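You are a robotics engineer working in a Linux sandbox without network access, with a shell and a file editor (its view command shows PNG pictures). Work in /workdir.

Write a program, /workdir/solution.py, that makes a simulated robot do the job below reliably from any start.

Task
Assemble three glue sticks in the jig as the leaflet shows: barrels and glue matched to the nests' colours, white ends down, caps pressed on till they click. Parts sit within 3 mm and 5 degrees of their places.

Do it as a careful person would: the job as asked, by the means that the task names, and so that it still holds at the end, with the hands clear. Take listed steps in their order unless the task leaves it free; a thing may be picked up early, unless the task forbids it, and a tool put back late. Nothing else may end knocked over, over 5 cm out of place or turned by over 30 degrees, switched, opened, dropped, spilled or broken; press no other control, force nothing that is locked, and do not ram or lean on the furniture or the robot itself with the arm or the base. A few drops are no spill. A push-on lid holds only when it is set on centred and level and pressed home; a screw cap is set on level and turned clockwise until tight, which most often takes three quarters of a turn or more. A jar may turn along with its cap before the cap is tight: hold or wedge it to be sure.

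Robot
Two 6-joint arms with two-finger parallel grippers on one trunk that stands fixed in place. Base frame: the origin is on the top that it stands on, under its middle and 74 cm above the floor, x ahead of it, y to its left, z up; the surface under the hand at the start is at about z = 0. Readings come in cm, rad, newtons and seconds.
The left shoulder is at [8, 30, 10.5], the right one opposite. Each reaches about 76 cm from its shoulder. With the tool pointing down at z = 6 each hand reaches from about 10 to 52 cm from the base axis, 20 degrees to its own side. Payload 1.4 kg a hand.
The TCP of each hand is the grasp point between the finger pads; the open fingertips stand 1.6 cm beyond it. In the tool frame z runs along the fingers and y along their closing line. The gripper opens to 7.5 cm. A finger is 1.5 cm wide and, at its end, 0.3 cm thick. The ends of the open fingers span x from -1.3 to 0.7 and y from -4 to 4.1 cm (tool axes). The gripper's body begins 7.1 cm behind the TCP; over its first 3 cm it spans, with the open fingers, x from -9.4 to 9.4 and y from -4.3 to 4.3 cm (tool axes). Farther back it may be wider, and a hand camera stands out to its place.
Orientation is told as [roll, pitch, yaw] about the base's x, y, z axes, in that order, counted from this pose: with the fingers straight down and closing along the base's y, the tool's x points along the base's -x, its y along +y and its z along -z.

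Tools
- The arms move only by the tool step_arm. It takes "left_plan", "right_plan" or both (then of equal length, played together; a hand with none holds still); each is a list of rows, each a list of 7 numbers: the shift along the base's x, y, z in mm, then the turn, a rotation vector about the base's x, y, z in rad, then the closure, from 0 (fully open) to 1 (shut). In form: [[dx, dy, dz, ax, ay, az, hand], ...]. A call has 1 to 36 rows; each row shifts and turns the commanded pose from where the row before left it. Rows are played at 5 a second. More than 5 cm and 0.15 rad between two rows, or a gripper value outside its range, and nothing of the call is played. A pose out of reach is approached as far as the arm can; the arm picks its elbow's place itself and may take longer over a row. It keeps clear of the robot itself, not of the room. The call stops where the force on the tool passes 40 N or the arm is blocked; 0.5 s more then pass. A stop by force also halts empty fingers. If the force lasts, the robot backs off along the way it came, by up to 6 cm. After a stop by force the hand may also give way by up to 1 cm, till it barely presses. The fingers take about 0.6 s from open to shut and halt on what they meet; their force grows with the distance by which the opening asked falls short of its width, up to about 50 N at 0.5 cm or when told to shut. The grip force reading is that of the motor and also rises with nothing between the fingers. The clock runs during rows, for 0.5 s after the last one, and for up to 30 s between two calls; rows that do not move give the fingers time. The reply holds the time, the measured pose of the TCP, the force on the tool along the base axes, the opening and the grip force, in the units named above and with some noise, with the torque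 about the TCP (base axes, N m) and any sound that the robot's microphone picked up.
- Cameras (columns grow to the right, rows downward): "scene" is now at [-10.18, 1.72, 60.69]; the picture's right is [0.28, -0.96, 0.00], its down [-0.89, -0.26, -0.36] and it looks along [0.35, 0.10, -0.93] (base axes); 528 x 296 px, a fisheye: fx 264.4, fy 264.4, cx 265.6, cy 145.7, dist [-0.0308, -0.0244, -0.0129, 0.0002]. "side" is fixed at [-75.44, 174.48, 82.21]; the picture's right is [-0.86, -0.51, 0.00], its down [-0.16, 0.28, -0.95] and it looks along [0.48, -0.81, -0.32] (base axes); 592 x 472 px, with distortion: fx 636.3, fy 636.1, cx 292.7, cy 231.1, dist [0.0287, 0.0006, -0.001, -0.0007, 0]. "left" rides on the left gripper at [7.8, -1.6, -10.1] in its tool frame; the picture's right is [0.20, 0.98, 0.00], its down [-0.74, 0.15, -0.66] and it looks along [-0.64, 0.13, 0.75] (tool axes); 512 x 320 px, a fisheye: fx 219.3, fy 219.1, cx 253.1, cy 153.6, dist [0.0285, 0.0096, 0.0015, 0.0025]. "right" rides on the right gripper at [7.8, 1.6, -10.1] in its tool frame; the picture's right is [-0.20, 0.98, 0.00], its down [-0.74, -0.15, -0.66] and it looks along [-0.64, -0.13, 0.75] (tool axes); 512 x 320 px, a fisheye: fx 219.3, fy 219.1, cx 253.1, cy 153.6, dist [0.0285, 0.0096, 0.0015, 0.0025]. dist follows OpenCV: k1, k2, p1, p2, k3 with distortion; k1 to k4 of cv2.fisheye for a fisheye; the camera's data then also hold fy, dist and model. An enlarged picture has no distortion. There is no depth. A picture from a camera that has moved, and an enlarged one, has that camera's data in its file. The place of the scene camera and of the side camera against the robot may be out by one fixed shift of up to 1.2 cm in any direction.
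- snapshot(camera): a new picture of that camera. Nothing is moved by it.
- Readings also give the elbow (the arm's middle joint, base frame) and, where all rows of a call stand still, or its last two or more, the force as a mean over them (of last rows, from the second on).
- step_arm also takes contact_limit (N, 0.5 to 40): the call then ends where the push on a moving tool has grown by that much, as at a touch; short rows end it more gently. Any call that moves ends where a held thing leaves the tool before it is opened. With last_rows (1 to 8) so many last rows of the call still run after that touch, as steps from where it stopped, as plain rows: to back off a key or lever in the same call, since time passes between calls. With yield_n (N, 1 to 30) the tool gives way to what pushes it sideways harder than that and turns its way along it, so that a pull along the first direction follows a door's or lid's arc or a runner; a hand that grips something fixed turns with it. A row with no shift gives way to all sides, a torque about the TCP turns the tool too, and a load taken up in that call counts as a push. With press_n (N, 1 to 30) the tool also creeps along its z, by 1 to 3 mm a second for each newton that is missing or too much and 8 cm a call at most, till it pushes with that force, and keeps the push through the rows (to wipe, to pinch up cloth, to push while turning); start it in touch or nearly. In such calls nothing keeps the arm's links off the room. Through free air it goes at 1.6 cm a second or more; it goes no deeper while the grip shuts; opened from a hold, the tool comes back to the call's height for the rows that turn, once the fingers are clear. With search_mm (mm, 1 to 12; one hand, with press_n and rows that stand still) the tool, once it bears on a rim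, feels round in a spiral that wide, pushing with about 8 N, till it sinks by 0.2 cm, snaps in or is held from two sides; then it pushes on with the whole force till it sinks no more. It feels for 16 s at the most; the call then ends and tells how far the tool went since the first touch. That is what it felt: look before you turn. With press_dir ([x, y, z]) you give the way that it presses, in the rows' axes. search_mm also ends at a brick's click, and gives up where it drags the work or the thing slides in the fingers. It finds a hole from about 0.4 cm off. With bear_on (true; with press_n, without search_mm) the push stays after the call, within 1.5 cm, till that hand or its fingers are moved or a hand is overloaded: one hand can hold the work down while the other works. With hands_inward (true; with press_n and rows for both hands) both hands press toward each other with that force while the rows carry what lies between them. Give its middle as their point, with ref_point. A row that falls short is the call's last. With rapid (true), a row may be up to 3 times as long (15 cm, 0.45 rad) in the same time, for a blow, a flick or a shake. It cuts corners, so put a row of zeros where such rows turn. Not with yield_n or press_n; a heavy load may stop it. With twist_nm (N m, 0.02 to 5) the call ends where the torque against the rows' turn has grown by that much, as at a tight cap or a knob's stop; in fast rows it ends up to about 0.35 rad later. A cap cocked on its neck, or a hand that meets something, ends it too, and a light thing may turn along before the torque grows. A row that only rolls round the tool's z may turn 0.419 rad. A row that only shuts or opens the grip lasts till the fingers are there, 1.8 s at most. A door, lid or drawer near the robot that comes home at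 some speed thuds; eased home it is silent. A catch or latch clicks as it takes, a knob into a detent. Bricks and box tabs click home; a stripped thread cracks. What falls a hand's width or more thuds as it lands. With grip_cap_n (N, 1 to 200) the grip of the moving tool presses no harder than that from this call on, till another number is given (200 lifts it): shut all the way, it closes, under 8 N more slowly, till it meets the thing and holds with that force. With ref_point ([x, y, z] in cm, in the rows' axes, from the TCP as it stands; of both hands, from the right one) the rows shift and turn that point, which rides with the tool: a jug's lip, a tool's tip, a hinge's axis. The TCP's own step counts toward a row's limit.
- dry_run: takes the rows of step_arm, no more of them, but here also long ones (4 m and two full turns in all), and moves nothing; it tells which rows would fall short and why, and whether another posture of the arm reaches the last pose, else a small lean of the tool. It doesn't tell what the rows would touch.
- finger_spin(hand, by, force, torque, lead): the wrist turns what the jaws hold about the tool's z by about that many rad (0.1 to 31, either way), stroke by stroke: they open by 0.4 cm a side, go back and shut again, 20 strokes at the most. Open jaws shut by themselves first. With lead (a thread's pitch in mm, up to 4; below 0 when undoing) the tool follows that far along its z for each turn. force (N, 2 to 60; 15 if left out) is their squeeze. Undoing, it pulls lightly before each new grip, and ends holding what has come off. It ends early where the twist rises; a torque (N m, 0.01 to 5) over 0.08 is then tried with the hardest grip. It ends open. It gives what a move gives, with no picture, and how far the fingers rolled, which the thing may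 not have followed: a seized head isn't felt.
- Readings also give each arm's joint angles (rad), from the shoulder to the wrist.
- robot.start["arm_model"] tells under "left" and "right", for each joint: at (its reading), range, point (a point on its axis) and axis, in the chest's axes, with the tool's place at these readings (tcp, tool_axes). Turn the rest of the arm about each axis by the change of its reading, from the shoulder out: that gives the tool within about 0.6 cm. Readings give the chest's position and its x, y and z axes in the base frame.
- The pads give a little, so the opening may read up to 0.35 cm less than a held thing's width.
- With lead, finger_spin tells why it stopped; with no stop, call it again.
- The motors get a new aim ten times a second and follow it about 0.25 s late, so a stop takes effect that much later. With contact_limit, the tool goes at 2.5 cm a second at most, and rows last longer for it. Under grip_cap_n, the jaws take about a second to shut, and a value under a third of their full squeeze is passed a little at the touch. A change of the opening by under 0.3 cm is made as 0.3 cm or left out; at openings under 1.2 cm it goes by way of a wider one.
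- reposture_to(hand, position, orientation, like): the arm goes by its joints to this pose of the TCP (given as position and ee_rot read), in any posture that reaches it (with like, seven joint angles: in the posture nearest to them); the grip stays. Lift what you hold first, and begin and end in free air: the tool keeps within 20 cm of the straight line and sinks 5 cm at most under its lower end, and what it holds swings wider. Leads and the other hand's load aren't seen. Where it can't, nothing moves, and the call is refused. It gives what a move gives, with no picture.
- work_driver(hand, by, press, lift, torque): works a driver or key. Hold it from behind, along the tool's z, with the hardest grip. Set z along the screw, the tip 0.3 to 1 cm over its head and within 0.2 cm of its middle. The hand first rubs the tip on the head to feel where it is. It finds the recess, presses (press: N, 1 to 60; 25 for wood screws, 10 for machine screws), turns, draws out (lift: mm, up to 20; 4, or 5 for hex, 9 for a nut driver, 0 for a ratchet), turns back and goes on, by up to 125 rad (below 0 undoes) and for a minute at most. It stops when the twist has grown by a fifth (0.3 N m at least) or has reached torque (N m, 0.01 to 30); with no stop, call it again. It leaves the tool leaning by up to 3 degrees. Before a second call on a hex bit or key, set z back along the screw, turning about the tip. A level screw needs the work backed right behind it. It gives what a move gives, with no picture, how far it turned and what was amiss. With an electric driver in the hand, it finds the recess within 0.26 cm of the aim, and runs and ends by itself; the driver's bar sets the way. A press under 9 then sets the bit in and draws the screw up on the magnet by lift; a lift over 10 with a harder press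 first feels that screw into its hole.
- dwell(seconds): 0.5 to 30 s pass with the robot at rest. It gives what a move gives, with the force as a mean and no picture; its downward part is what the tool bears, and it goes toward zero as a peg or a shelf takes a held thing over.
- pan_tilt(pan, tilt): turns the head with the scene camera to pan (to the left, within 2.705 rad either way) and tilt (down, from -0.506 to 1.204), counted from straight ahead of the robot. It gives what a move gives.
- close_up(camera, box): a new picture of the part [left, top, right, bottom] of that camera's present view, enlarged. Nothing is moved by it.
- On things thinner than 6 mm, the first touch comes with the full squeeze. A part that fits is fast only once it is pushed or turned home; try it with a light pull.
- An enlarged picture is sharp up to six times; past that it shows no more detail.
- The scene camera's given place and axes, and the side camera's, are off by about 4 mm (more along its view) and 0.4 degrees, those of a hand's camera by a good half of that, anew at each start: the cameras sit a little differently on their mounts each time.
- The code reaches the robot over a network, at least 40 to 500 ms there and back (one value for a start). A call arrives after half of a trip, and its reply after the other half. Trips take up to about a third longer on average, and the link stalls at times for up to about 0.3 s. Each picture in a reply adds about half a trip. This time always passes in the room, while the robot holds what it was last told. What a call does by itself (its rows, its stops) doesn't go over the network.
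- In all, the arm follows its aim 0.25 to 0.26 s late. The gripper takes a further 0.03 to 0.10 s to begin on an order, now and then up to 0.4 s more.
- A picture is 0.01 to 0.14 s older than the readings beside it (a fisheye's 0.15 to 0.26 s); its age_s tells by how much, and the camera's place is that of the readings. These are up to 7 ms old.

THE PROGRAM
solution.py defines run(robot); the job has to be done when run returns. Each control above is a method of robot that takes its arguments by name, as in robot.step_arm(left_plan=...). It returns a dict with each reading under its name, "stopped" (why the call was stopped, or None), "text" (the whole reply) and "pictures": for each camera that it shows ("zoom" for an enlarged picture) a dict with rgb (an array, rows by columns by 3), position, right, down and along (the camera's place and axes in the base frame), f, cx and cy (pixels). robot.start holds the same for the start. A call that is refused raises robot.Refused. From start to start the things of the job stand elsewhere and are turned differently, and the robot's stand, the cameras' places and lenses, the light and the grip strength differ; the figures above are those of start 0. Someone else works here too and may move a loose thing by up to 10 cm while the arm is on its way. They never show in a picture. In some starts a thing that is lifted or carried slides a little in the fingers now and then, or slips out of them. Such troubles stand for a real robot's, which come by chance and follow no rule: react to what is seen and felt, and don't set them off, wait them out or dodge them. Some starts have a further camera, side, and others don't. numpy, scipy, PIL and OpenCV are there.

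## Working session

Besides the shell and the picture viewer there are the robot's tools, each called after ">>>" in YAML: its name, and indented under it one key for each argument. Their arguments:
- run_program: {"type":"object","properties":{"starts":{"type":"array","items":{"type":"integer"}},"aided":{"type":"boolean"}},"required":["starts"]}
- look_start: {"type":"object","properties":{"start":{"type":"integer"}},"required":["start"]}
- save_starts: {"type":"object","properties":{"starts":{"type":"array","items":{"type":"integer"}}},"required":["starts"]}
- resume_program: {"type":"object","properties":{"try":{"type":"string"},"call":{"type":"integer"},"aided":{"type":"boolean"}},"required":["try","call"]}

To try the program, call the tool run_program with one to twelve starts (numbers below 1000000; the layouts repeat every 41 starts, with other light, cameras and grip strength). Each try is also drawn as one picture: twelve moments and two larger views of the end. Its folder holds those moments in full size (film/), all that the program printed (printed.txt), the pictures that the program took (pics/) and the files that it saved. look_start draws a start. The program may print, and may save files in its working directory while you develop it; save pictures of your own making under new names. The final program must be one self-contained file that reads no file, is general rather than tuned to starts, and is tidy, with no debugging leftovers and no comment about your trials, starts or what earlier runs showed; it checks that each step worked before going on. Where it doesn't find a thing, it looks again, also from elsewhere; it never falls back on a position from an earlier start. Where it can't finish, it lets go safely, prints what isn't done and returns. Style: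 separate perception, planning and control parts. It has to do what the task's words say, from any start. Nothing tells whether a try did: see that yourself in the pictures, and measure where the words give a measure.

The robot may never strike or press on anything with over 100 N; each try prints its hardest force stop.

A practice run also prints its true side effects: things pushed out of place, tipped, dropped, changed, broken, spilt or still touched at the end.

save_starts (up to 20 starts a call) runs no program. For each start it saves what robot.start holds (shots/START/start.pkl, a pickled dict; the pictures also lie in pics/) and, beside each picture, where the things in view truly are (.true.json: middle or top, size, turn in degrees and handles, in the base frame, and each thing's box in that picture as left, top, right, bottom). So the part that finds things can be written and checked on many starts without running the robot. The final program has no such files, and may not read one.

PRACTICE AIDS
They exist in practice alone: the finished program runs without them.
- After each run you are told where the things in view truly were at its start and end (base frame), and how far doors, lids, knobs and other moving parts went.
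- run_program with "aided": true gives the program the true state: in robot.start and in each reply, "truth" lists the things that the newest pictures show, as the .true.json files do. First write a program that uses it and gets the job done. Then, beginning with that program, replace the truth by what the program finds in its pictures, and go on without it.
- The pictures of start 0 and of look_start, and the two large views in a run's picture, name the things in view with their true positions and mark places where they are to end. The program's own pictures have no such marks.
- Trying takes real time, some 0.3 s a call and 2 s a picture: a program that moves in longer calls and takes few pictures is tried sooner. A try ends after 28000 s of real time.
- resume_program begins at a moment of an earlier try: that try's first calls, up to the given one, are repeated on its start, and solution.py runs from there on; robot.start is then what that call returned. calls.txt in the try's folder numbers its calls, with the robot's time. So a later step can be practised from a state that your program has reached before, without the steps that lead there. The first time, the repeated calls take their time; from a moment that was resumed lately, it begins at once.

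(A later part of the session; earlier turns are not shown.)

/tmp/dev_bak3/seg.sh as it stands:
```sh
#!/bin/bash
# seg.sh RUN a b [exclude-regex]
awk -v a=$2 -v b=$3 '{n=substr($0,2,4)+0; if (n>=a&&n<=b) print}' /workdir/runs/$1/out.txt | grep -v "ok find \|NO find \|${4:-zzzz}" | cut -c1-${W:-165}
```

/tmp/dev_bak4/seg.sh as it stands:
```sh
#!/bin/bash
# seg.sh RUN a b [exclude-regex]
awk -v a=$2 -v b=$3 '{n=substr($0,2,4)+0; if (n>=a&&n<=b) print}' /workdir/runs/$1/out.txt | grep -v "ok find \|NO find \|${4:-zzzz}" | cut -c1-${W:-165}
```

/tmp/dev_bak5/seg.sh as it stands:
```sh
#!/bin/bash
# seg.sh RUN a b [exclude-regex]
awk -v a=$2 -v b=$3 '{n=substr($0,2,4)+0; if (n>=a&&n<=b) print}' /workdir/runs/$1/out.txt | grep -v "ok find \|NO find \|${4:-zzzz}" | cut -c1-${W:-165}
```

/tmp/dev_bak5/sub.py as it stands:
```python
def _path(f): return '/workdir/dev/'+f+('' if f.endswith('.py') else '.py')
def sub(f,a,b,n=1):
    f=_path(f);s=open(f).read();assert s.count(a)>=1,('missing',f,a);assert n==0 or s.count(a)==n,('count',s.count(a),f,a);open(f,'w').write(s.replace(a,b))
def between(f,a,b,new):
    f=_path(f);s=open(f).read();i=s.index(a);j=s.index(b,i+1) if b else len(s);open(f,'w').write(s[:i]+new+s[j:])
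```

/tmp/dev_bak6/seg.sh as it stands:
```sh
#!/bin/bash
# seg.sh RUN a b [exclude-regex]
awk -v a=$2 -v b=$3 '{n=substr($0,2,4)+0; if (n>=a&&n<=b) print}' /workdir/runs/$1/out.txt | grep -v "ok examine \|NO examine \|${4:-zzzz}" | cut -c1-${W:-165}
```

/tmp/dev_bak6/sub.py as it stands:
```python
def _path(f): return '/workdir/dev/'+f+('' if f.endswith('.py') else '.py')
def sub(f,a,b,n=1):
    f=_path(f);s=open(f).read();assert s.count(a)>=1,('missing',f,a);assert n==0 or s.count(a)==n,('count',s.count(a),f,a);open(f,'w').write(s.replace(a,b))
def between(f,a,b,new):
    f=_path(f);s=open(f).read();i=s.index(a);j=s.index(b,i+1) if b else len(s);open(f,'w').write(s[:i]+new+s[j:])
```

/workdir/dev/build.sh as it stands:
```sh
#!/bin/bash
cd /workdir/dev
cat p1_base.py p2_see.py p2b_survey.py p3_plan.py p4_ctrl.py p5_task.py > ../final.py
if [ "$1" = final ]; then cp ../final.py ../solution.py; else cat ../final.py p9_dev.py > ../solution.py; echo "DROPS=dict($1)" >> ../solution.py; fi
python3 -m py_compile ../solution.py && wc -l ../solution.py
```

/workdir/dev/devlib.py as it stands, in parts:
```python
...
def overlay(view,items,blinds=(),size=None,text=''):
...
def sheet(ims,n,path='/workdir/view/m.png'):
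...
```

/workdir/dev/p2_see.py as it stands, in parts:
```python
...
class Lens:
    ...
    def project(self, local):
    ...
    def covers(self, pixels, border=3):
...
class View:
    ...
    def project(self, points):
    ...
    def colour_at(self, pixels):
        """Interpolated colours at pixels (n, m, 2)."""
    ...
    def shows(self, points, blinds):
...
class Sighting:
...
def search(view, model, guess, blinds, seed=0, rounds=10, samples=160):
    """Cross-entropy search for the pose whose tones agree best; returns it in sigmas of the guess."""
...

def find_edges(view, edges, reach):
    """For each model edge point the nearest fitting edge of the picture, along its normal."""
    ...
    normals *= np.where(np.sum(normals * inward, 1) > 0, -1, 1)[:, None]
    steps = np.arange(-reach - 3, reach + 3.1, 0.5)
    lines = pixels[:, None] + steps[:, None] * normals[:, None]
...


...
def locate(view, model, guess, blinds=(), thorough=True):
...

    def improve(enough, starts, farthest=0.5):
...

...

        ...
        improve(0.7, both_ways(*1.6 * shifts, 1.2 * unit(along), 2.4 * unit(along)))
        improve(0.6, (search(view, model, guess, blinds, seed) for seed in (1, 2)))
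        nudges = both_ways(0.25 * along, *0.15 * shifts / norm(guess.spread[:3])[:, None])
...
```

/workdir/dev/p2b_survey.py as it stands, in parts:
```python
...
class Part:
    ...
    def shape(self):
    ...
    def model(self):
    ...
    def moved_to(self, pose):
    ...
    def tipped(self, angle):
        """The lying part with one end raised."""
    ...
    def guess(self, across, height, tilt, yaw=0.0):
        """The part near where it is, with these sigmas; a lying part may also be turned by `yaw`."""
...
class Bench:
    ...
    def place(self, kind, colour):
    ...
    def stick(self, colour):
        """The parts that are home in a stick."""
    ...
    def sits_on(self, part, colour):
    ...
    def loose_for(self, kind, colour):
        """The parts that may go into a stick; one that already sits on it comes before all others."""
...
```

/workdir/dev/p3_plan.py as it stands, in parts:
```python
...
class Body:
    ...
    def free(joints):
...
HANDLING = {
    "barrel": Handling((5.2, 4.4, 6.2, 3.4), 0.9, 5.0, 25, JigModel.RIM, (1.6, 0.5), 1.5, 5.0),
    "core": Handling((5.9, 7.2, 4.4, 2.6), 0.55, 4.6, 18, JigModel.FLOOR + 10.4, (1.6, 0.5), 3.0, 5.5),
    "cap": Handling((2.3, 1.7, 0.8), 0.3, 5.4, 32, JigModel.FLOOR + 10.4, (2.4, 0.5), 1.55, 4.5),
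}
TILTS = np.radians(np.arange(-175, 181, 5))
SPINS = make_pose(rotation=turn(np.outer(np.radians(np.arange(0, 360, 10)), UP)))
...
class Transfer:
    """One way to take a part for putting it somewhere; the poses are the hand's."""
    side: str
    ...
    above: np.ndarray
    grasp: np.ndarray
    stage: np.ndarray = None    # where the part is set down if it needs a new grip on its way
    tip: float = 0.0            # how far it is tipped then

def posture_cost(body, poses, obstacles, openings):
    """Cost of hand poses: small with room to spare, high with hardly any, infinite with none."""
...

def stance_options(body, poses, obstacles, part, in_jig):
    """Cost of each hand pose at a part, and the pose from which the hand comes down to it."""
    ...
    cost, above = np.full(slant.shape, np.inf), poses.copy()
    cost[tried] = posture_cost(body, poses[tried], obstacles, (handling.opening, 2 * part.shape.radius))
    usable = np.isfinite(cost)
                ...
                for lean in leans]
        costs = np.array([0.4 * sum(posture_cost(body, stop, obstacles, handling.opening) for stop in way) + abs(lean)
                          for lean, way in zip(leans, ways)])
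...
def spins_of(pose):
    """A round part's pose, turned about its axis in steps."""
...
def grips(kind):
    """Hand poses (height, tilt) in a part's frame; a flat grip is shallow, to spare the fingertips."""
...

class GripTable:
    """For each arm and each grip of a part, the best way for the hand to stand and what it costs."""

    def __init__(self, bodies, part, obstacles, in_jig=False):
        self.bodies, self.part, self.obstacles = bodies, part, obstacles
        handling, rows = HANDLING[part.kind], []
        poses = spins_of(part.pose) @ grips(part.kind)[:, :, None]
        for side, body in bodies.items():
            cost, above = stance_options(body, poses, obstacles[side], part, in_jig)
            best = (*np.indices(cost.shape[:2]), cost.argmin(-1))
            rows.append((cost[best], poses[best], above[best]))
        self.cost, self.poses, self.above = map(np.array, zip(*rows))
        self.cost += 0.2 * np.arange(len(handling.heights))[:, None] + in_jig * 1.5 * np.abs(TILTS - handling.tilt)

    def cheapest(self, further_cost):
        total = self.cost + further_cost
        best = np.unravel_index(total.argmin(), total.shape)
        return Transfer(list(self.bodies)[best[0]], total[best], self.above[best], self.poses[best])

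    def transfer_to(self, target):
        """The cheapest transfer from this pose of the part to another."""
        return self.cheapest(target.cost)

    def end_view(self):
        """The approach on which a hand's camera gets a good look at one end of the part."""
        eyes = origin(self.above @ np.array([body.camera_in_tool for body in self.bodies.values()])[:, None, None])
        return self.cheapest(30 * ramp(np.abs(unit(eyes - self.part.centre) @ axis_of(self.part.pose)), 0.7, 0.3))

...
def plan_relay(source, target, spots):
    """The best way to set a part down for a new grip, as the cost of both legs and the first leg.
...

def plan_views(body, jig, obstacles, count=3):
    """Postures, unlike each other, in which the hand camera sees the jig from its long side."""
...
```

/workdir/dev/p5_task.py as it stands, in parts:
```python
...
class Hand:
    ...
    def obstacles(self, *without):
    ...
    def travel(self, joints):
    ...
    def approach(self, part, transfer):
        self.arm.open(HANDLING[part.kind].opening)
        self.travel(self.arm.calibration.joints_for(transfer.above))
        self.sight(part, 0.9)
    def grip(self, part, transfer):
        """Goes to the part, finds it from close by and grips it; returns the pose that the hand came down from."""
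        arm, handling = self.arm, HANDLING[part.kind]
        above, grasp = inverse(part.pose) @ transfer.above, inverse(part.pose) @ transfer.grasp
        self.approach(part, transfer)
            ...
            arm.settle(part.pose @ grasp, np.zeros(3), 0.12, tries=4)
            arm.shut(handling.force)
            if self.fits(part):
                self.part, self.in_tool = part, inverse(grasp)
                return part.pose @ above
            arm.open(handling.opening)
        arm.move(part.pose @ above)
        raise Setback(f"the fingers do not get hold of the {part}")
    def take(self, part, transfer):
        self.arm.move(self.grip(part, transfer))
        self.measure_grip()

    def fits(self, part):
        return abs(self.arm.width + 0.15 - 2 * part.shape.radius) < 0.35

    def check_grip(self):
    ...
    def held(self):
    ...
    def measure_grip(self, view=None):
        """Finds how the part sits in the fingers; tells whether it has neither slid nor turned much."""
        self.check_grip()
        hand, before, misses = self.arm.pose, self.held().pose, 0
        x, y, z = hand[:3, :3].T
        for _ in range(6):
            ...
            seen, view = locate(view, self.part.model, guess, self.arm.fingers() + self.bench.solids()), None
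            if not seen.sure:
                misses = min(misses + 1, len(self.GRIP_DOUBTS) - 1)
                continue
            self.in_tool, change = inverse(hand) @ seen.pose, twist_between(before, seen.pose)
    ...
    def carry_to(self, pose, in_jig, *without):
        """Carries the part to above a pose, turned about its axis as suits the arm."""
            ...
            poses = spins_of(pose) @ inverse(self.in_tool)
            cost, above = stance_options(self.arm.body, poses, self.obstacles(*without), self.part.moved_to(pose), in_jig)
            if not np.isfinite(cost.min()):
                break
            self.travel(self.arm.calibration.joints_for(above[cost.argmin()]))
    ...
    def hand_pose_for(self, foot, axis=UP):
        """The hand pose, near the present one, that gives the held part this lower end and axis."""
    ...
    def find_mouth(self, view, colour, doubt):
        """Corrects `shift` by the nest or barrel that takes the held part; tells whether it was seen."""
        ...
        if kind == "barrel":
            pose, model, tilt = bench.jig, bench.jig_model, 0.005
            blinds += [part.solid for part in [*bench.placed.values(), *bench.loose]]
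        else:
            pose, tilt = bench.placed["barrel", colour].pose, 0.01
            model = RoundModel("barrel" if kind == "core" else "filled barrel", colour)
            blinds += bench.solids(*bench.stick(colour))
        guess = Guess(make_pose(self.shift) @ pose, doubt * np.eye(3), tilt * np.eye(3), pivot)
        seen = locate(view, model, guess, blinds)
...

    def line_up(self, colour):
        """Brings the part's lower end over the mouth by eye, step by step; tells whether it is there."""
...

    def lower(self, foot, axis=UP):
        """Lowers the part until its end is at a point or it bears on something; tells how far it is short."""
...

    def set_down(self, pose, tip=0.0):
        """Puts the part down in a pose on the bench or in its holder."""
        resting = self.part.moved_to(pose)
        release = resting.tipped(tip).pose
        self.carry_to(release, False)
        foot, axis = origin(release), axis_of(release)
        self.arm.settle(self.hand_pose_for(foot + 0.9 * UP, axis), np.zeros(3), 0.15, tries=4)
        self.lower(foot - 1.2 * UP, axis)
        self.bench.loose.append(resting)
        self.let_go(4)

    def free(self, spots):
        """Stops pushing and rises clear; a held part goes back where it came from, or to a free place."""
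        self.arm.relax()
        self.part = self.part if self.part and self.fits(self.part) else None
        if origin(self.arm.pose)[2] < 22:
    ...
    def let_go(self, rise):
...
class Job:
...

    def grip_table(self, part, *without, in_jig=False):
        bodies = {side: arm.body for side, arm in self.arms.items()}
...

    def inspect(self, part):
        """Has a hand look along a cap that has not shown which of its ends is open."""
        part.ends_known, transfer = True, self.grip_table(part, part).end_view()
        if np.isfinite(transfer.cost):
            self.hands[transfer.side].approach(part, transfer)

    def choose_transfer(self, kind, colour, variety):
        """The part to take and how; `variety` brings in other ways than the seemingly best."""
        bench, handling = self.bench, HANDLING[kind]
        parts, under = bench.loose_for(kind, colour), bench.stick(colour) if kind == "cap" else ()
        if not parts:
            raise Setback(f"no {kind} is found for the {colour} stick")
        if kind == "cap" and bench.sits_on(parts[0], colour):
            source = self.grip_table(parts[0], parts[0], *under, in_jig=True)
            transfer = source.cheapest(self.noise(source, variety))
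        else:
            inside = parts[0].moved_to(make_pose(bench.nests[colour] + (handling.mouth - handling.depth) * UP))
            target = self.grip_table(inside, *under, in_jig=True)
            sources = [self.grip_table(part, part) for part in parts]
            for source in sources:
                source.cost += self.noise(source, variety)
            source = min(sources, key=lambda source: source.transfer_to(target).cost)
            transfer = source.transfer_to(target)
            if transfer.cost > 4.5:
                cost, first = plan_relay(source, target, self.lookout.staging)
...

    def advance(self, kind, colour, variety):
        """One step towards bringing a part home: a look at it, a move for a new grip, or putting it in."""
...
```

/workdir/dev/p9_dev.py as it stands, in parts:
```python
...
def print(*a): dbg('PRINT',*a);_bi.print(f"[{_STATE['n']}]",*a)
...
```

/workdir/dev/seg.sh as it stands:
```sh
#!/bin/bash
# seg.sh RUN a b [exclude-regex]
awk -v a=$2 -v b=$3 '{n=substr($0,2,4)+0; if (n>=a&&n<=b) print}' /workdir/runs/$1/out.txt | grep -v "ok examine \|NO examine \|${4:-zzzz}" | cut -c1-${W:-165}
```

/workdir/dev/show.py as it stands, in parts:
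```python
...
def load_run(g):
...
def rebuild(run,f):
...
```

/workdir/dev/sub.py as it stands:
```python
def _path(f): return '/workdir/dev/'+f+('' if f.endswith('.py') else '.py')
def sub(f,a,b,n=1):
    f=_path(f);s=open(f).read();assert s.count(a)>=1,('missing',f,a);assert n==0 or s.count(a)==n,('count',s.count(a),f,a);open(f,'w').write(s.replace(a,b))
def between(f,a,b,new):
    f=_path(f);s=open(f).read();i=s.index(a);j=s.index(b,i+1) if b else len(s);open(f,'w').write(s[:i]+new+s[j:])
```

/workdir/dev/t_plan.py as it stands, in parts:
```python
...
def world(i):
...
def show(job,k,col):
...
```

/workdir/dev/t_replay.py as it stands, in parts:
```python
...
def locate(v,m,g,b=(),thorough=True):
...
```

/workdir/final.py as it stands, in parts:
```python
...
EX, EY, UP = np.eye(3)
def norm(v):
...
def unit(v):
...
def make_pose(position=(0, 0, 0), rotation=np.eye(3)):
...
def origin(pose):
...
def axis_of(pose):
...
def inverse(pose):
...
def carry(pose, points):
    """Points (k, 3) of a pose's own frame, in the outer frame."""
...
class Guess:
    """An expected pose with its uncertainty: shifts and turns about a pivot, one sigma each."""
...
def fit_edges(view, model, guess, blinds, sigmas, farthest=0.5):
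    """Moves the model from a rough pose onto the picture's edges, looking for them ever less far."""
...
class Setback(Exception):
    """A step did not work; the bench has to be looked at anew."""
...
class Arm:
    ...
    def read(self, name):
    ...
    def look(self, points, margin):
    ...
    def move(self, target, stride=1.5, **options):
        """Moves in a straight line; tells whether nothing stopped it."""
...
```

```bash
cd /workdir; cat > /tmp/e.py <<'EOF'
exec(open('/workdir/dev/sub.py').read())
# snug grips
sub('p3_plan.py','''    grasp: np.ndarray
    stage: np.ndarray = None ''','''    grasp: np.ndarray
    opening: float
    stage: np.ndarray = None ''')
sub('p3_plan.py','''def stance_options(body, poses, obstacles, part, in_jig):''','''def stance_options(body, poses, obstacles, part, opening, in_jig):''')
sub('p3_plan.py','''(handling.opening, 2 * part.shape.radius))''','''(opening, 2 * part.shape.radius))''')
sub('p3_plan.py','''posture_cost(body, stop, obstacles, handling.opening)''','''posture_cost(body, stop, obstacles, opening)''')
between('p3_plan.py','class GripTable:','    def transfer_to','''class GripTable:
    """For each arm and each grip of a part, the best way for the hand to stand and what it costs.

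    Snug grips are for tight places: the fingers open only a little, and one of them may roll a lying part aside.
    """

    def __init__(self, bodies, part, obstacles, in_jig=False, snug=False):
        self.bodies, self.part, self.obstacles = bodies, part, obstacles
        handling, rows = HANDLING[part.kind], []
        self.opening = 2 * part.shape.radius + 0.9 if snug else handling.opening
        asides = np.array([0, -0.85, 0.85] if snug and not part.upright else [0])
        poses = spins_of(part.pose) @ grips(part.kind)[:, :, None]
        poses = np.concatenate([poses @ make_pose(aside * EY) for aside in asides], 2)
        for side, body in bodies.items():
            cost, above = stance_options(body, poses, obstacles[side], part, self.opening, in_jig)
            cost += 2 * snug + 2 * np.abs(asides).repeat(len(SPINS))
            best = (*np.indices(cost.shape[:2]), cost.argmin(-1))
            rows.append((cost[best], poses[best], above[best]))
        self.cost, self.poses, self.above = map(np.array, zip(*rows))
        self.cost += 0.2 * np.arange(len(handling.heights))[:, None] + in_jig * 1.5 * np.abs(TILTS - handling.tilt)

    def cheapest(self, further_cost=0.0):
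        total = self.cost + further_cost
        best = np.unravel_index(total.argmin(), total.shape)
        return Transfer(list(self.bodies)[best[0]], total[best], self.above[best], self.poses[best], self.opening)

''')
sub('p5_task.py','''        self.arm.open(HANDLING[part.kind].opening)
        self.travel(''','''        self.arm.open(transfer.opening)
        self.travel(''')
sub('p5_task.py','''                self.part, self.in_tool = part, inverse(grasp)
''','''                self.part, self.in_tool = part, make_pose(-inverse(grasp)[1, 3] * EY) @ inverse(grasp)
''')
sub('p5_task.py','''            arm.open(handling.opening)
        arm.move(part.pose @ above)''','''            arm.open(transfer.opening)
        arm.move(part.pose @ above)''')
sub('p5_task.py','''        arm, handling = self.arm, HANDLING[part.kind]
        above, grasp =''','''        arm = self.arm
        above, grasp =''')
sub('p5_task.py','arm.shut(handling.force)','arm.shut(HANDLING[part.kind].force)')
sub('p5_task.py','''        self.arm.move(self.grip(part, transfer))
        self.measure_grip()
''','''        self.arm.move(self.grip(part, transfer))
        self.measure_grip()
        if not -0.5 < inverse(self.in_tool)[2, 3] < part.shape.length + 0.5:
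            self.put_down(part)
            raise Setback(f"the {part} has slid to the fingertips")
''')
sub('p5_task.py','''            if not seen.sure:
                misses = min(misses + 1, len(self.GRIP_DOUBTS) - 1)
                continue''','''            if not seen.sure or (seen.support < 0.6 and misses < most):
                misses = min(misses + 1, most)
                continue''')
sub('p5_task.py','''        hand, before, misses = self.arm.pose, self.held().pose, 0
''','''        hand, before, misses, most = self.arm.pose, self.held().pose, 0, len(self.GRIP_DOUBTS) - 1
''')
sub('p5_task.py','''            cost, above = stance_options(self.arm.body, poses, self.obstacles(*without), self.part.moved_to(pose), in_jig)
''','''            cost, above = stance_options(self.arm.body, poses, self.obstacles(*without), self.part.moved_to(pose),
                                         HANDLING[self.part.kind].opening, in_jig)
''')
between('p5_task.py','    def set_down(self, pose, tip=0.0):','    def free(self','''    def set_down(self, pose, tip=0.0):
        """Carries the part to a pose on the bench or in its holder and leaves it there."""
        resting = self.part.moved_to(pose)
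        self.carry_to(resting.tipped(tip).pose, False)
        self.put_down(resting, tip)

    def put_down(self, resting, tip=0.0):
        release = resting.tipped(tip).pose
        foot, axis = origin(release), axis_of(release)
        self.arm.settle(self.hand_pose_for(foot + 0.9 * UP, axis), np.zeros(3), 0.15, tries=4)
        self.lower(foot - 1.2 * UP, axis)
        self.bench.loose.append(resting)
        self.let_go(4)

''')
between('p5_task.py','    def line_up(self, colour):','    def lower(self','''    def peek(self, colour):
        """Leans the hand over, so that its camera sees more of what is below; tells whether that shows the mouth."""
        arm, mouth = self.arm, self.mouth(colour)
        foot, level = mouth + HANDLING[self.part.kind].gaps[0] * UP, unit(axis_of(arm.pose) * [1, 1, 0])
        arm.move(self.hand_pose_for(foot, unit(UP + 0.35 * level)))
        found = self.find_mouth(arm.look([mouth, mouth - 4 * UP], 7), colour, 0.5)
        arm.move(self.hand_pose_for(foot))
        return found

    def line_up(self, colour):
        """Brings the part's lower end over the mouth by eye, step by step; tells whether it is there."""
        arm, gaps, found = self.arm, HANDLING[self.part.kind].gaps, False
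        for step, gap in enumerate((*gaps, gaps[-1], gaps[-1])):
            ends = carry(self.held().pose, [(0, 0, 0), (0, 0, self.part.shape.length)])
            view = arm.look([self.mouth(colour) - 2.5 * UP, *ends], 2.6)
            if not self.measure_grip(view):
                return False
            found |= self.find_mouth(view, colour, 0.1 if found else 0.35)
            if step and not found and not (found := self.peek(colour)):
                raise Setback(f"the place for the {self.part} is not seen")
            off = origin(self.held().pose) - self.mouth(colour)
            if found and norm(off[:2]) < 0.07 and off[2] < gaps[-1] + 0.3:
                break
            arm.settle(self.hand_pose_for(self.mouth(colour) + gap * UP), origin(self.in_tool), 0.04)
        return True

''')
between('p5_task.py','    def grip_table(self','    def inspect(self','''    def grip_table(self, part, *without, **options):
        bodies = {side: arm.body for side, arm in self.arms.items()}
        return GripTable(bodies, part, {side: hand.obstacles(*without) for side, hand in self.hands.items()}, **options)

    def ways_to_grip(self, part, variety, *without, in_jig=False):
        """Tables of grips for a part; `variety` brings in other ways than the seemingly best."""
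        tables = [self.grip_table(part, part, *without, in_jig=in_jig)]
        if tables[0].cost.min() > 2.5:
            tables.append(self.grip_table(part, part, *without, in_jig=in_jig, snug=True))
        for table in tables:
            table.cost += variety * (self.random.random(table.cost.shape) + self.random.random())
        return tables

''')
between('p5_task.py','    def choose_transfer(self','    def advance(self','''    def choose_transfer(self, kind, colour, variety):
        """The part to take, and how."""
        bench, handling = self.bench, HANDLING[kind]
        parts, under = bench.loose_for(kind, colour), bench.stick(colour) if kind == "cap" else ()
        if not parts:
            raise Setback(f"no {kind} is found for the {colour} stick")
        if kind == "cap" and bench.sits_on(parts[0], colour):
            source = min(self.ways_to_grip(parts[0], variety, *under, in_jig=True), key=lambda table: table.cost.min())
            transfer = source.cheapest()
        else:
            inside = parts[0].moved_to(make_pose(bench.nests[colour] + (handling.mouth - handling.depth) * UP))
            sources = [table for part in parts for table in self.ways_to_grip(part, variety)]
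            source, transfer = plan_transfer(sources, self.grip_table(inside, *under, in_jig=True), self.lookout.staging)
        if not np.isfinite(transfer.cost):
            raise Setback(f"no hand can bring the {source.part} to the jig")
        return source.part, transfer

''')
sub('p3_plan.py','''def plan_views(''','''def plan_transfer(sources, target, spots):
    """The best of some grip tables for reaching a target, and its transfer: straight there, or to a new grip."""
    source = min(sources, key=lambda table: table.transfer_to(target).cost)
    transfer = source.transfer_to(target)
    if transfer.cost > 4.5:
        easiest = min(sources, key=lambda table: table.cost.min())
        cost, first = plan_relay(easiest, target, spots)
        if cost + 1.5 < transfer.cost:
            return easiest, first
    return source, transfer


def plan_views(''')
sub('p5_task.py','''        part.ends_known, transfer = True, self.grip_table(part, part).end_view()
''','''        part.ends_known, transfer = True, self.ways_to_grip(part, 0)[-1].end_view()
''')
sub('p2_see.py','''        improve(0.6, (search(''','''        improve(0.6, 1.5 * np.array(list(itertools.product((-1, 1), repeat=3))) @ shifts)
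        improve(0.6, (search(''')
EOF
python3 /tmp/e.py; dev/build.sh; R=1 python3 dev/multi.py 330 4 023_start123:194,197,244,253:find_mouth; cat dev/t_fall.py
```

```text
2104 ../solution.py
exec(open('/workdir/dev/t_plan.py').read().split("if __name__")[0])
kind=sys.argv[1];rng=np.random.default_rng(int(sys.argv[2]))
for trial in range(int(sys.argv[3])):
    i=rng.integers(41);job,bench,yj=world(i);t0=time.time()
    for k in KINDS[:KINDS.index(kind)]:
        for col in HUES:
            for p in bench.loose_for(k,col)[:1]: bench.remove(p)
            bench.place(k,col)
    c=[p for p in bench.loose if p.kind==kind]
    if not c: continue
    p=c[rng.integers(len(c))];bench.remove(p);sh=p.shape;col=p.colour or 'purple'
    others=[o for o in bench.loose if o.kind==kind]
    while 1:
        ax=heading(np.array(rng.uniform(0,6.28)))
        if kind=='core': ax=unit(ax+0.1*UP);q=p.moved_to(axial_pose(origin(p.pose)*[1,1,0]+rng.uniform(0,2)*ax+1.55*UP,ax))
        elif kind=='cap':
            ctr=p.centre*[1,1,0]+np.r_[rng.uniform(-1.5,1.5,2),0]
            q=p.moved_to(axial_pose(ctr+2.2*UP-1.45*ax,ax) if trial%2 else axial_pose(ctr+3.3*UP,-UP))
        else: q=p.moved_to(axial_pose(np.r_[rng.uniform(14,40),yj+rng.uniform(-10,40),1.65]-5.2*ax,ax))
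        pts=carry(q.pose,np.outer(np.linspace(0,sh.length,8),UP))
        if min(s.distance(pts).min() for s in bench.solids()+[bench.plate])>sh.radius: break
    if kind=='cap':
        for o in others: bench.remove(o);bench.holders[str(id(o))]=[o.solid]
    bench.loose.append(q);_,o=show(job,kind,col)
    print(i,kind,q.centre,axis_of(q.pose),o,round(time.time()-t0),flush=True)
```

View /workdir/view/m.png

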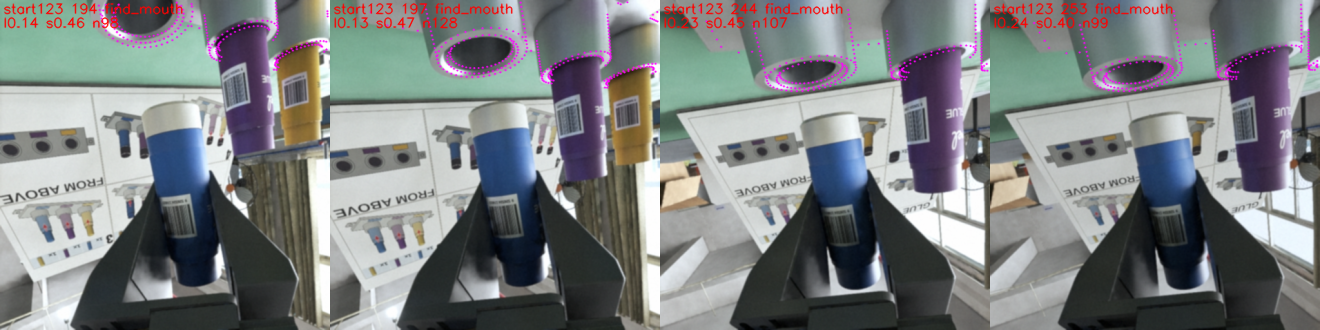

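```bash
cd /workdir; cat > /tmp/t.py <<'EOF'
exec(open('/workdir/dev/show.py').read().split("if __name__")[0])
run,L=load_run('023_start123');ims=[]
for n in (197,244):
    f=[f for f in L['fits'] if f['pic'][0]==n and f['who']=='find_mouth'][0]
    v,m,g,bl=rebuild(run,f);print('guess',origin(g.pose),g.pivot,np.diag(g.spread),'eye',v.eye)
    ims.append(overlay(v,[(m,g.pose,(255,0,255))],bl,440,'guess'))
    for d,t in ((0.7,0.005),(0.7,0.03)):
        G=Guess(g.pose,d*np.eye(3),t*np.eye(3),g.pivot);rng=np.random.default_rng(0)
        S=max((fit_edges(v,m,G,bl,rng.normal(0,1,6)) for _ in range(60)),key=lambda s:s.support)
        print(n,d,t,S.support,S.likeness,S.count,S.sigmas@G.spread*[1,1,1,57,57,57]);ims.append(overlay(v,[(m,S.pose,(0,0,255))],bl,440,f'{S.support:.2f}'))
sheet(ims,3)
EOF
python3 /tmp/t.py; grep -n "calibrate\|find_jig" runs/023_start123/out.txt | cut -c1-200
```

```text
guess [27.86  0.25  0.  ] [27.85 -7.25  4.  ] [0.35 0.35 0.35 0.01 0.01 0.01] eye [ 16.81 -14.26   8.99]
197 0.7 0.005 0.8586956521739131 0.12987012987012986 237 [-0.41 -0.82 -0.65 -0.97  0.26 -0.28]
197 0.7 0.03 0.9130434782608695 0.12987012987012986 252 [-0.5  -0.86 -0.61 -1.25  0.63 -0.77]
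guess [27.86  0.25  0.  ] [27.85 -7.25  4.  ] [0.35 0.35 0.35 0.01 0.01 0.01] eye [15.27 -9.96  7.39]
244 0.7 0.005 0.8244897959183674 0.2250179996738186 202 [-0.43 -0.98 -0.5  -0.98  0.24 -0.34]
244 0.7 0.03 0.9346938775510204 0.22105509584600275 229 [-0.5  -0.98 -0.48 -1.24  0.53 -0.88]
1:[   5    10]   ok find_jig jig  like 1.00 sup 0.91 n 546 d [-0.73 -0.15  1.06] 0.1deg
2:[   5    10] find_jig (True, array([27.86,  0.25, -0.  ]), np.float64(-0.0012), ('yellow', 'purple', 'blue'), array([1., 1., 1.]), array([ 0.  ,  0.  , -1.06]))
20:[  12    35]   ok calibrate jig  like 1.00 sup 0.93 n 553 d [ 0.11  1.12 -0.02] 2.6deg
21:[  14    38]   ok calibrate jig  like 0.97 sup 0.94 n 520 d [ 0.06  0.32 -0.13] 0.7deg
22:[  16    40]   ok calibrate jig  like 0.95 sup 0.96 n 534 d [ 0.16  0.1  -0.12] 0.3deg
23:[  16    40] calibrate (array([ 0.53, -0.23,  0.27, -1.61, -0.5 , -1.94]), array([1.  , 0.99, 1.01]))
24:[  19    49]   ok calibrate jig  like 1.00 sup 0.93 n 550 d [-0.85  2.7   1.06] 4.5deg
25:[  21    52]   ok calibrate jig  like 0.76 sup 0.93 n 467 d [ 0.8  -0.31 -0.04] 1.2deg
26:[  23    55]   ok calibrate jig  like 0.94 sup 0.91 n 502 d [0.18 0.1  0.28] 0.4deg
27:[  23    55] calibrate (array([0.11, 0.61, 1.03, 3.03, 1.19, 0.98]), array([1.03, 1.  , 0.98]))
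```

View /workdir/view/m.png

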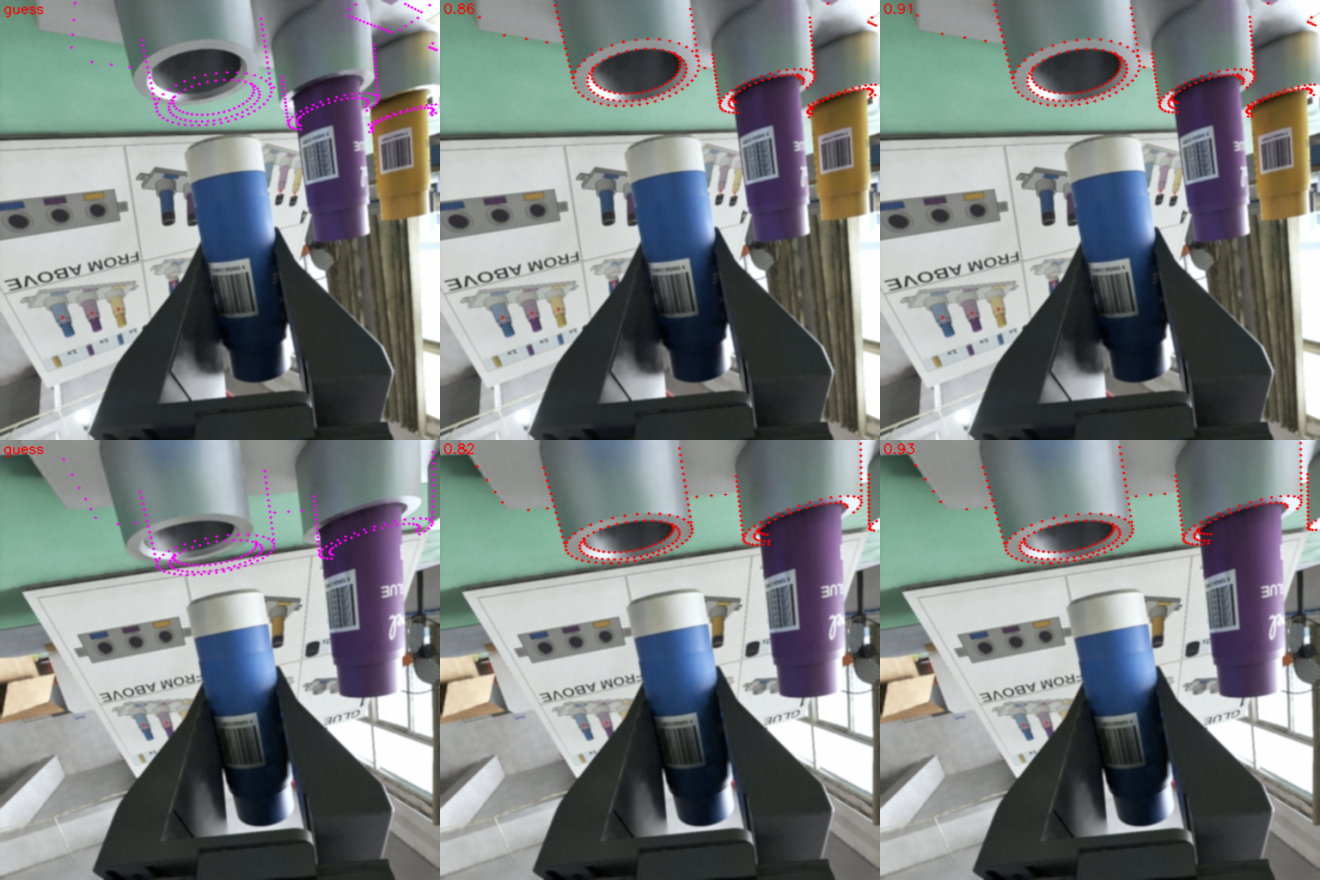

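```bash
cd /workdir; cat > /tmp/t.py <<'EOF'
exec(open('/workdir/dev/show.py').read().split("if __name__")[0])
import glob
for g,ns in (('023_start123',(194,196,197,202,230,239,244,253)),('023_start124',(82,87,92))):
  run,L=load_run(g)
  for n in ns:
    f=[f for f in L['fits'] if f['pic'][0]==n and f['who']=='find_mouth'][0]
    v,m,g,bl=rebuild(run,f);o=f'{n}'
    for d,t in ((0.35,0.01),(0.5,0.01),(0.7,0.01)):
        G=Guess(g.pose,d*np.eye(3),t*np.eye(3),g.pivot);t0=time.time();S=locate(v,m,G,bl)
        o+=f' | {S.sure:d} {S.support:.2f} n{S.count} {(S.sigmas@G.spread)[:3]} {time.time()-t0:.1f}s'
    print(o)
EOF
python3 /tmp/t.py
```

```text
194 | 0 0.48 n102 [ 0.13 -0.1  -1.03] 1.7s | 0 0.45 n96 [ 0.15 -0.1  -0.84] 1.7s | 0 0.47 n98 [ 0.15 -0.08 -1.06] 1.7s
196 | 1 0.91 n252 [-0.46 -0.84 -0.63] 1.7s | 0 0.46 n123 [-0.12 -0.3  -0.95] 1.8s | 0 0.46 n123 [-0.12 -0.3  -0.96] 1.7s
197 | 1 0.91 n253 [-0.47 -0.85 -0.62] 1.6s | 0 0.47 n127 [-0.14 -0.36 -0.92] 1.7s | 0 0.47 n127 [-0.14 -0.36 -0.92] 1.7s
202 | 0 0.47 n129 [ 0.09 -0.02 -1.  ] 1.6s | 1 0.88 n248 [-0.48 -0.84 -0.61] 1.7s | 0 0.45 n124 [ 0.16  0.06 -1.05] 1.6s
230 | 0 0.36 n45 [-0.28 -0.46 -0.58] 1.6s | 1 0.79 n118 [-0.27 -0.97 -0.54] 1.5s | 1 0.92 n137 [-0.35 -1.   -0.49] 1.6s
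239 | 0 0.35 n84 [-0.05 -0.38 -0.6 ] 1.7s | 1 0.73 n178 [-0.24 -0.93 -0.58] 1.7s | 0 0.54 n129 [ 0.69 -1.1  -0.82] 1.8s
244 | 1 0.89 n218 [-0.48 -0.97 -0.49] 1.8s | 1 0.79 n194 [-0.42 -0.95 -0.51] 1.6s | 0 0.53 n125 [ 0.68 -1.07 -0.82] 1.8s
253 | 0 0.44 n107 [ 0.27 -0.38 -0.68] 1.7s | 1 0.92 n227 [-0.42 -1.05 -0.48] 1.7s | 1 0.68 n168 [-0.03 -0.92 -0.62] 1.7s
82 | 0 0.40 n40 [-0.01 -0.   -0.6 ] 1.7s | 1 0.90 n77 [-0.73 -0.41 -0.81] 0.9s | 0 0.43 n30 [-0.03  0.31 -0.98] 1.6s
87 | 0 0.47 n35 [-0.35  0.29 -0.64] 1.6s | 1 0.91 n69 [-0.66 -0.53 -0.86] 0.9s | 0 0.62 n5 [ 0.05  0.93 -1.61] 1.7s
92 | 0 0.44 n39 [-0.13  0.14 -0.63] 1.7s | 1 0.88 n74 [-0.7  -0.42 -0.83] 0.9s | 0 0.42 n38 [ 0.03 -0.05 -0.7 ] 1.7s
```

```bash
cd /workdir; cat > /tmp/e.py <<'EOF'
exec(open('/workdir/dev/sub.py').read())
sub('p2_see.py','''        improve(0.6, 1.5 * np.array(list(itertools.product((-1, 1), repeat=3))) @ shifts)
''','''        improve(0.65, scan(view, model, guess, blinds), 0.3)
''')
between('p2_see.py','def find_edges(view','    steps = np.arange(-reach','''def edge_pixels(view, edges):
    """Where a model's edge points lie in a picture, with their tangents and outward normals there."""
    pixels = view.project(edges.points)
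    tangents = unit(view.project(edges.points + 0.01 * edges.tangents) - pixels)
    normals = tangents[:, ::-1] * [1, -1]
    inward = view.project(edges.points + 0.01 * edges.inward) - pixels
    return pixels, tangents, normals * np.where(np.sum(normals * inward, 1) > 0, -1, 1)[:, None]


def scan(view, model, guess, blinds, count=4):
    """The shifts of the guess, in sigmas, that lay the model's edges on the most contrast in the picture."""
    edges = model.edges(guess.pose, view.eye)
    used = edges.facing & view.shows(edges.points, blinds)
    if used.sum() >= 20:
        tries = np.random.default_rng(0).normal(0, 1.7, (5000, 3))
        shifts, normals = tries @ guess.spread[:3, :3], edge_pixels(view, edges)[2][used]
        pixels = view.project(edges.points[used] + shifts[:, None])
        contrast = norm(view.colour_at(pixels + 2.5 * normals) - view.colour_at(pixels - 2.5 * normals))
        scores = (np.minimum(contrast, 40) * view.lens.covers(pixels)).mean(1)
        for _ in range(count):
            best = scores.argmax()
            scores[norm(shifts - shifts[best]) < 0.4] = 0
            yield np.pad(tries[best], (0, len(guess.spread) - 3))


def find_edges(view, edges, reach):
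    """For each model edge point the nearest fitting edge of the picture, along its normal."""
    pixels, tangents, normals = edge_pixels(view, edges)
''')
EOF
python3 /tmp/e.py; python3 /tmp/t.py
```

```text
194 | 1 0.87 n187 [-0.34 -0.79 -0.58] 1.1s | 1 0.87 n187 [-0.34 -0.8  -0.58] 1.0s | 1 0.87 n187 [-0.34 -0.8  -0.57] 1.1s
196 | 1 0.91 n253 [-0.46 -0.84 -0.63] 1.0s | 1 0.91 n252 [-0.47 -0.85 -0.63] 1.0s | 1 0.91 n252 [-0.47 -0.85 -0.63] 1.0s
197 | 1 0.91 n253 [-0.47 -0.85 -0.62] 1.1s | 1 0.91 n253 [-0.48 -0.85 -0.62] 1.0s | 1 0.91 n253 [-0.48 -0.85 -0.62] 1.1s
202 | 1 0.89 n252 [-0.48 -0.84 -0.6 ] 1.0s | 1 0.89 n252 [-0.49 -0.84 -0.6 ] 1.0s | 1 0.89 n252 [-0.49 -0.85 -0.6 ] 1.0s
230 | 1 0.92 n137 [-0.35 -1.   -0.49] 0.9s | 1 0.92 n137 [-0.35 -1.   -0.49] 1.0s | 1 0.92 n137 [-0.35 -1.   -0.49] 1.0s
239 | 1 0.91 n223 [-0.48 -1.02 -0.49] 1.0s | 1 0.92 n225 [-0.48 -1.02 -0.49] 0.9s | 1 0.92 n225 [-0.48 -1.02 -0.49] 1.0s
244 | 1 0.93 n229 [-0.49 -0.98 -0.49] 1.0s | 1 0.94 n230 [-0.49 -0.98 -0.49] 1.0s | 1 0.94 n230 [-0.49 -0.98 -0.49] 1.0s
253 | 1 0.92 n227 [-0.42 -1.05 -0.48] 1.1s | 1 0.92 n227 [-0.42 -1.05 -0.48] 1.0s | 1 0.92 n227 [-0.43 -1.05 -0.48] 0.9s
82 | 1 0.88 n76 [-0.73 -0.4  -0.81] 0.9s | 0 0.37 n35 [-0.15 -0.   -0.64] 1.4s | 0 0.41 n37 [ 0.09 -0.08 -0.75] 1.4s
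87 | 0 0.47 n35 [-0.35  0.29 -0.64] 1.3s | 0 0.48 n36 [-0.44  0.38 -0.6 ] 1.2s | 0 0.62 n5 [ 0.05  0.93 -1.61] 1.2s
92 | 1 0.89 n75 [-0.71 -0.41 -0.82] 0.8s | 0 0.42 n37 [-0.16  0.15 -0.62] 1.2s | 0 0.41 n33 [-0.39  0.41 -0.62] 1.4s
```

```bash
cd /workdir; cat > /tmp/e.py <<'EOF'
exec(open('/workdir/dev/sub.py').read())
sub('p5_task.py','''            pose, model, tilt = bench.jig, bench.jig_model, 0.005''','''            pose, model = bench.jig, bench.jig_model''')
sub('p5_task.py','''            pose, tilt = bench.placed["barrel", colour].pose, 0.01''','''            pose = bench.placed["barrel", colour].pose''')
sub('p5_task.py','''doubt * np.eye(3), tilt * np.eye(3), pivot)''','''doubt * np.eye(3), 0.01 * np.eye(3), pivot)''')
EOF
python3 /tmp/e.py; grep -H "PRINT Setback: no hand\|no free way" runs/021*/out.txt runs/023*/out.txt | sed -E 's/runs\/([^/]*)\/out.txt:\[ *([0-9]+).*Setback:/\1 \2/' | grep -v raised | awk '{k=$1" "$3" "$4" "$7" "$8" "$9; if(!(k in s)){s[k]=1;print}}' | cut -c1-150
cat > dev/t_stuck.py <<'EOF'
# python3 dev/t_stuck.py RUN:n:kind:colour  -- plans with the bench as the program knew it at call n
exec(open('/workdir/dev/t_plan.py').read().split("if __name__")[0]);import re
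def state(g,n):
    job,bench,yj=world(int(g.split('start')[1])%41);L=pickle.load(open(f'/workdir/runs/{g}/log.pkl','rb'))
    lines=[l for l in open(f'/workdir/runs/{g}/out.txt') if l[0]=='[' and int(l[1:5])<=n];bench.loose=[]
    for l in lines:
        if m:=re.search(r'\] place (\w+) (\w+)',l): bench.place(m[1],m[2])
    sv=[l for l in lines if '] survey' in l][-1];off=origin([f for f in L['fits'] if f['who']=='find_jig'][-1]['result']['pose'])*[1,1,0]-origin(bench.jig)
    for m in re.finditer(r'(?:(yellow|purple|blue) )?(barrel|core|cap) \[(.*?)\]',sv):
        c=np.array(m[3].split(),float);F=[Part(m[2],m[1],f['result']['pose']) for f in L['fits'] if f['key']==(m[2],m[1]) and f['pic'][0]<=n]
        p=min(F,key=lambda p:norm(p.centre-c));bench.loose.append(p.moved_to(make_pose(-off)@p.pose))
    return job,bench
if __name__=='__main__':
  for a in sys.argv[1:]:
    g,n,k,col=a.split(':');job,bench=state(g,int(n));t=time.time()
    for p in bench.loose_for(k,col): print(a,p.centre,axis_of(p.pose),[(T.opening,T.cost.reshape(2,-1).min(1)) for T in job.ways_to_grip(p,0)])
    print('   ',show(job,k,col)[1],round(time.time()-t),flush=True)
EOF
```

```text
021_start23 414 no hand can bring the cap to the jig
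023_start124 404 no hand can bring the blue core to the jig
023_start125 105 no hand can bring the blue barrel to the jig
023_start125 294 no hand can bring the purple core to the jig
023_start129 256 no hand can bring the blue core to the jig
023_start130 397 the left arm finds no free way
```

```bash
cd /workdir; python3 dev/t_stuck.py 021_start23:414:cap:yellow 023_start124:404:core:blue 023_start125:105:barrel:blue 023_start125:294:core:purple 023_start129:256:core:blue 023_start130:397:core:yellow 2>&1 | cut -c1-200; W=250 dev/seg.sh 023_start130 385 440 settle | head -30
```

```text
021_start23:414:cap:yellow [33.6  5.4  2. ] [0.2 1.  0. ] [(5.4, array([12.2,  inf])), (4.5, array([5.4, 8.5]))]
     l9.2,h2,55 25
023_start124:404:core:blue [ 39.2 -42.    1.3] [-0.4 -0.9 -0. ] [(4.6, array([inf, inf])), (3.4, array([inf, 5.5]))]
     r8.3,h6,85 20
023_start125:105:barrel:blue [33.4  1.4  1.6] [-0.  1. -0.] [(5.0, array([inf, inf])), (4.2, array([ inf, 15.5]))]
     r16.8,h3,90R(0)r2.3,h5,60 17
023_start125:294:core:purple [ 32.7 -16.9   1.3] [ 0.  1. -0.] [(4.6, array([inf, inf])), (3.4, array([14.4, 14. ]))]
     r18.4,h4,90 15
023_start129:256:core:blue [23.8 -4.2  1.5] [ 0.8 -0.6 -0. ] [(4.6, array([inf, inf])), (3.4, array([5.3, 5.4]))]
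     r7.7,h7,90 17
023_start130:397:core:yellow [ 2.2 17.4  1.5] [ 0.9  0.3 -0. ] [(4.6, array([1.6, inf]))]
     l3.6,h3,105R(0)l2.4,h6,60 17
[ 392   637] lower core insert short 1.14 off [ 0.3  -0.06  1.14] F [ 1.1 -2.4 -0.9]
[ 394   640] set_down [11.85 -4.58  2.96] [ 0.99  0.14 -0.1 ]
[ 394   640] check_seat core blue
[ 396   646] survey leaflet [49.06 16.86  0.91] spots 17 cap [ 29.2 -25.    1.8]; cap [ 31.4 -19.4   1.7]; cap [ 33.6 -13.8   1.7]; yellow core [ 2.4 16.4  1.5]; blue core [16.2 -4.   2.5]
[ 396   646] choose_transfer yellow core [ 2.41 16.41  1.45] left cost 4.0 stage (array([40.17, 33.43,  1.25]), array([-0., -1.,  0.]), 0)
[ 397   662] take raised the left arm finds no free way
[ 397   662] PRINT Setback: the left arm finds no free way
[ 397   662] check_seat core yellow
[ 398   662] survey leaflet [49.06 16.86  0.91] spots 16 cap [ 29.2 -25.    1.8]; cap [ 31.4 -19.4   1.7]; cap [ 33.6 -13.8   1.7]; yellow core [ 2.4 16.4  1.5]; blue core [16.2 -4.   2.5]
[ 398   662] choose_transfer yellow core [ 2.41 16.41  1.45] left cost 4.2 stage (array([40.17, 33.43,  1.25]), array([-0., -1.,  0.]), 0)
[ 399   684] take raised the left arm finds no free way
[ 399   684] PRINT Setback: the left arm finds no free way
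[ 399   684] check_seat core yellow
[ 400   684] survey leaflet [49.06 16.86  0.91] spots 18 cap [ 29.2 -25.    1.8]; cap [ 31.4 -19.4   1.7]; cap [ 33.6 -13.8   1.7]; yellow core [ 2.4 16.4  1.5]; blue core [16.2 -4.   2.5]
[ 400   684] choose_transfer blue core [16.18 -3.98  2.52] left cost 3.4 stage (array([40.17, 33.43,  1.25]), array([-0., -1.,  0.]), 0)
[ 403   713]   ok sight core blue like 0.92 sup 0.70 n 107 d [0.84 0.09 0.37] 4.0deg centre [16.99 -3.94  2.58] tilt 99.8 true [18.6, -2.5, 2.1] 78
[ 405   714]   ok sight core blue like 0.93 sup 0.70 n 106 d [0.17 0.08 0.1 ] 1.3deg centre [17.14 -3.84  2.58] tilt 101.1 true [18.6, -2.5, 2.1] 78
[ 412   724]   NO measure_grip core blue like 0.65 sup 0.44 n 39 d [-0.14 -0.09  0.14] 0.4deg centre [17.39 -3.81  7.26] tilt 101.7 true [18.9, -2.5, 6.8] 78
[ 413   724]   NO measure_grip core blue like 0.65 sup 0.47 n 42 d [-0.12 -0.12  0.09] 0.2deg centre [17.42 -3.82  7.22] tilt 101.6 true [18.9, -2.5, 6.8] 78
[ 414   724]   NO measure_grip core blue like 0.69 sup 0.50 n 42 d [-0.4  -0.19  0.12] 6.9deg centre [17.01 -3.93  6.75] tilt 108.3 true [18.9, -2.5, 6.8] 78
[ 415   724]   ok measure_grip core blue like 0.66 sup 0.54 n 45 d [-0.39 -0.2   0.12] 6.9deg centre [17.01 -3.93  6.76] tilt 108.3 true [18.9, -2.5, 6.8] 78
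[ 416   724]   ok measure_grip core blue like 0.65 sup 0.53 n 44 d [ 0.06  0.04 -0.01] 1.8deg centre [17.12 -3.91  6.87] tilt 106.5 true [18.9, -2.5, 6.8] 78
[ 416   724] take left blue core cost 3.4 w 2.32 gamma 115 in_tool [-7.3   0.12 -2.08]
[ 419   737]   NO measure_grip core blue like 0.79 sup 0.50 n 25 d [ 0.02 -0.17  0.81] 3.2deg centre [40.66 28.9   7.33] tilt 93.2 true [40.9, 27.9, 7.5] 99
[ 420   737]   NO measure_grip core blue like 0.79 sup 0.50 n 31 d [ 0.18 -0.14  0.83] 4.9deg centre [40.8  28.94  7.23] tilt 94.8 true [40.9, 27.9, 7.5] 99
[ 421   737]   ok measure_grip core blue like 0.76 sup 0.61 n 31 d [ 0.04 -0.35  0.85] 2.1deg centre [40.68 28.71  7.78] tilt 87.8 true [40.9, 27.9, 7.5] 99
[ 427   745] lower core set down short 1.98 off [0.04 0.03 1.98] F [-2.1  0.   0.1]
[ 429   748] set_down [40.17 33.43  1.25] [-0. -1.  0.]
[ 431   753] survey leaflet [49.06 16.86  0.91] spots 13 cap [ 29.2 -25.    1.8]; cap [ 31.4 -19.4   1.7]; cap [ 33.6 -13.8   1.7]; yellow core [ 2.4 16.4  1.5]; blue core [40.2 29.   1.3]
[ 431   753] choose_transfer blue core [40.17 29.03  1.25] left cost 3.2 stage None
```

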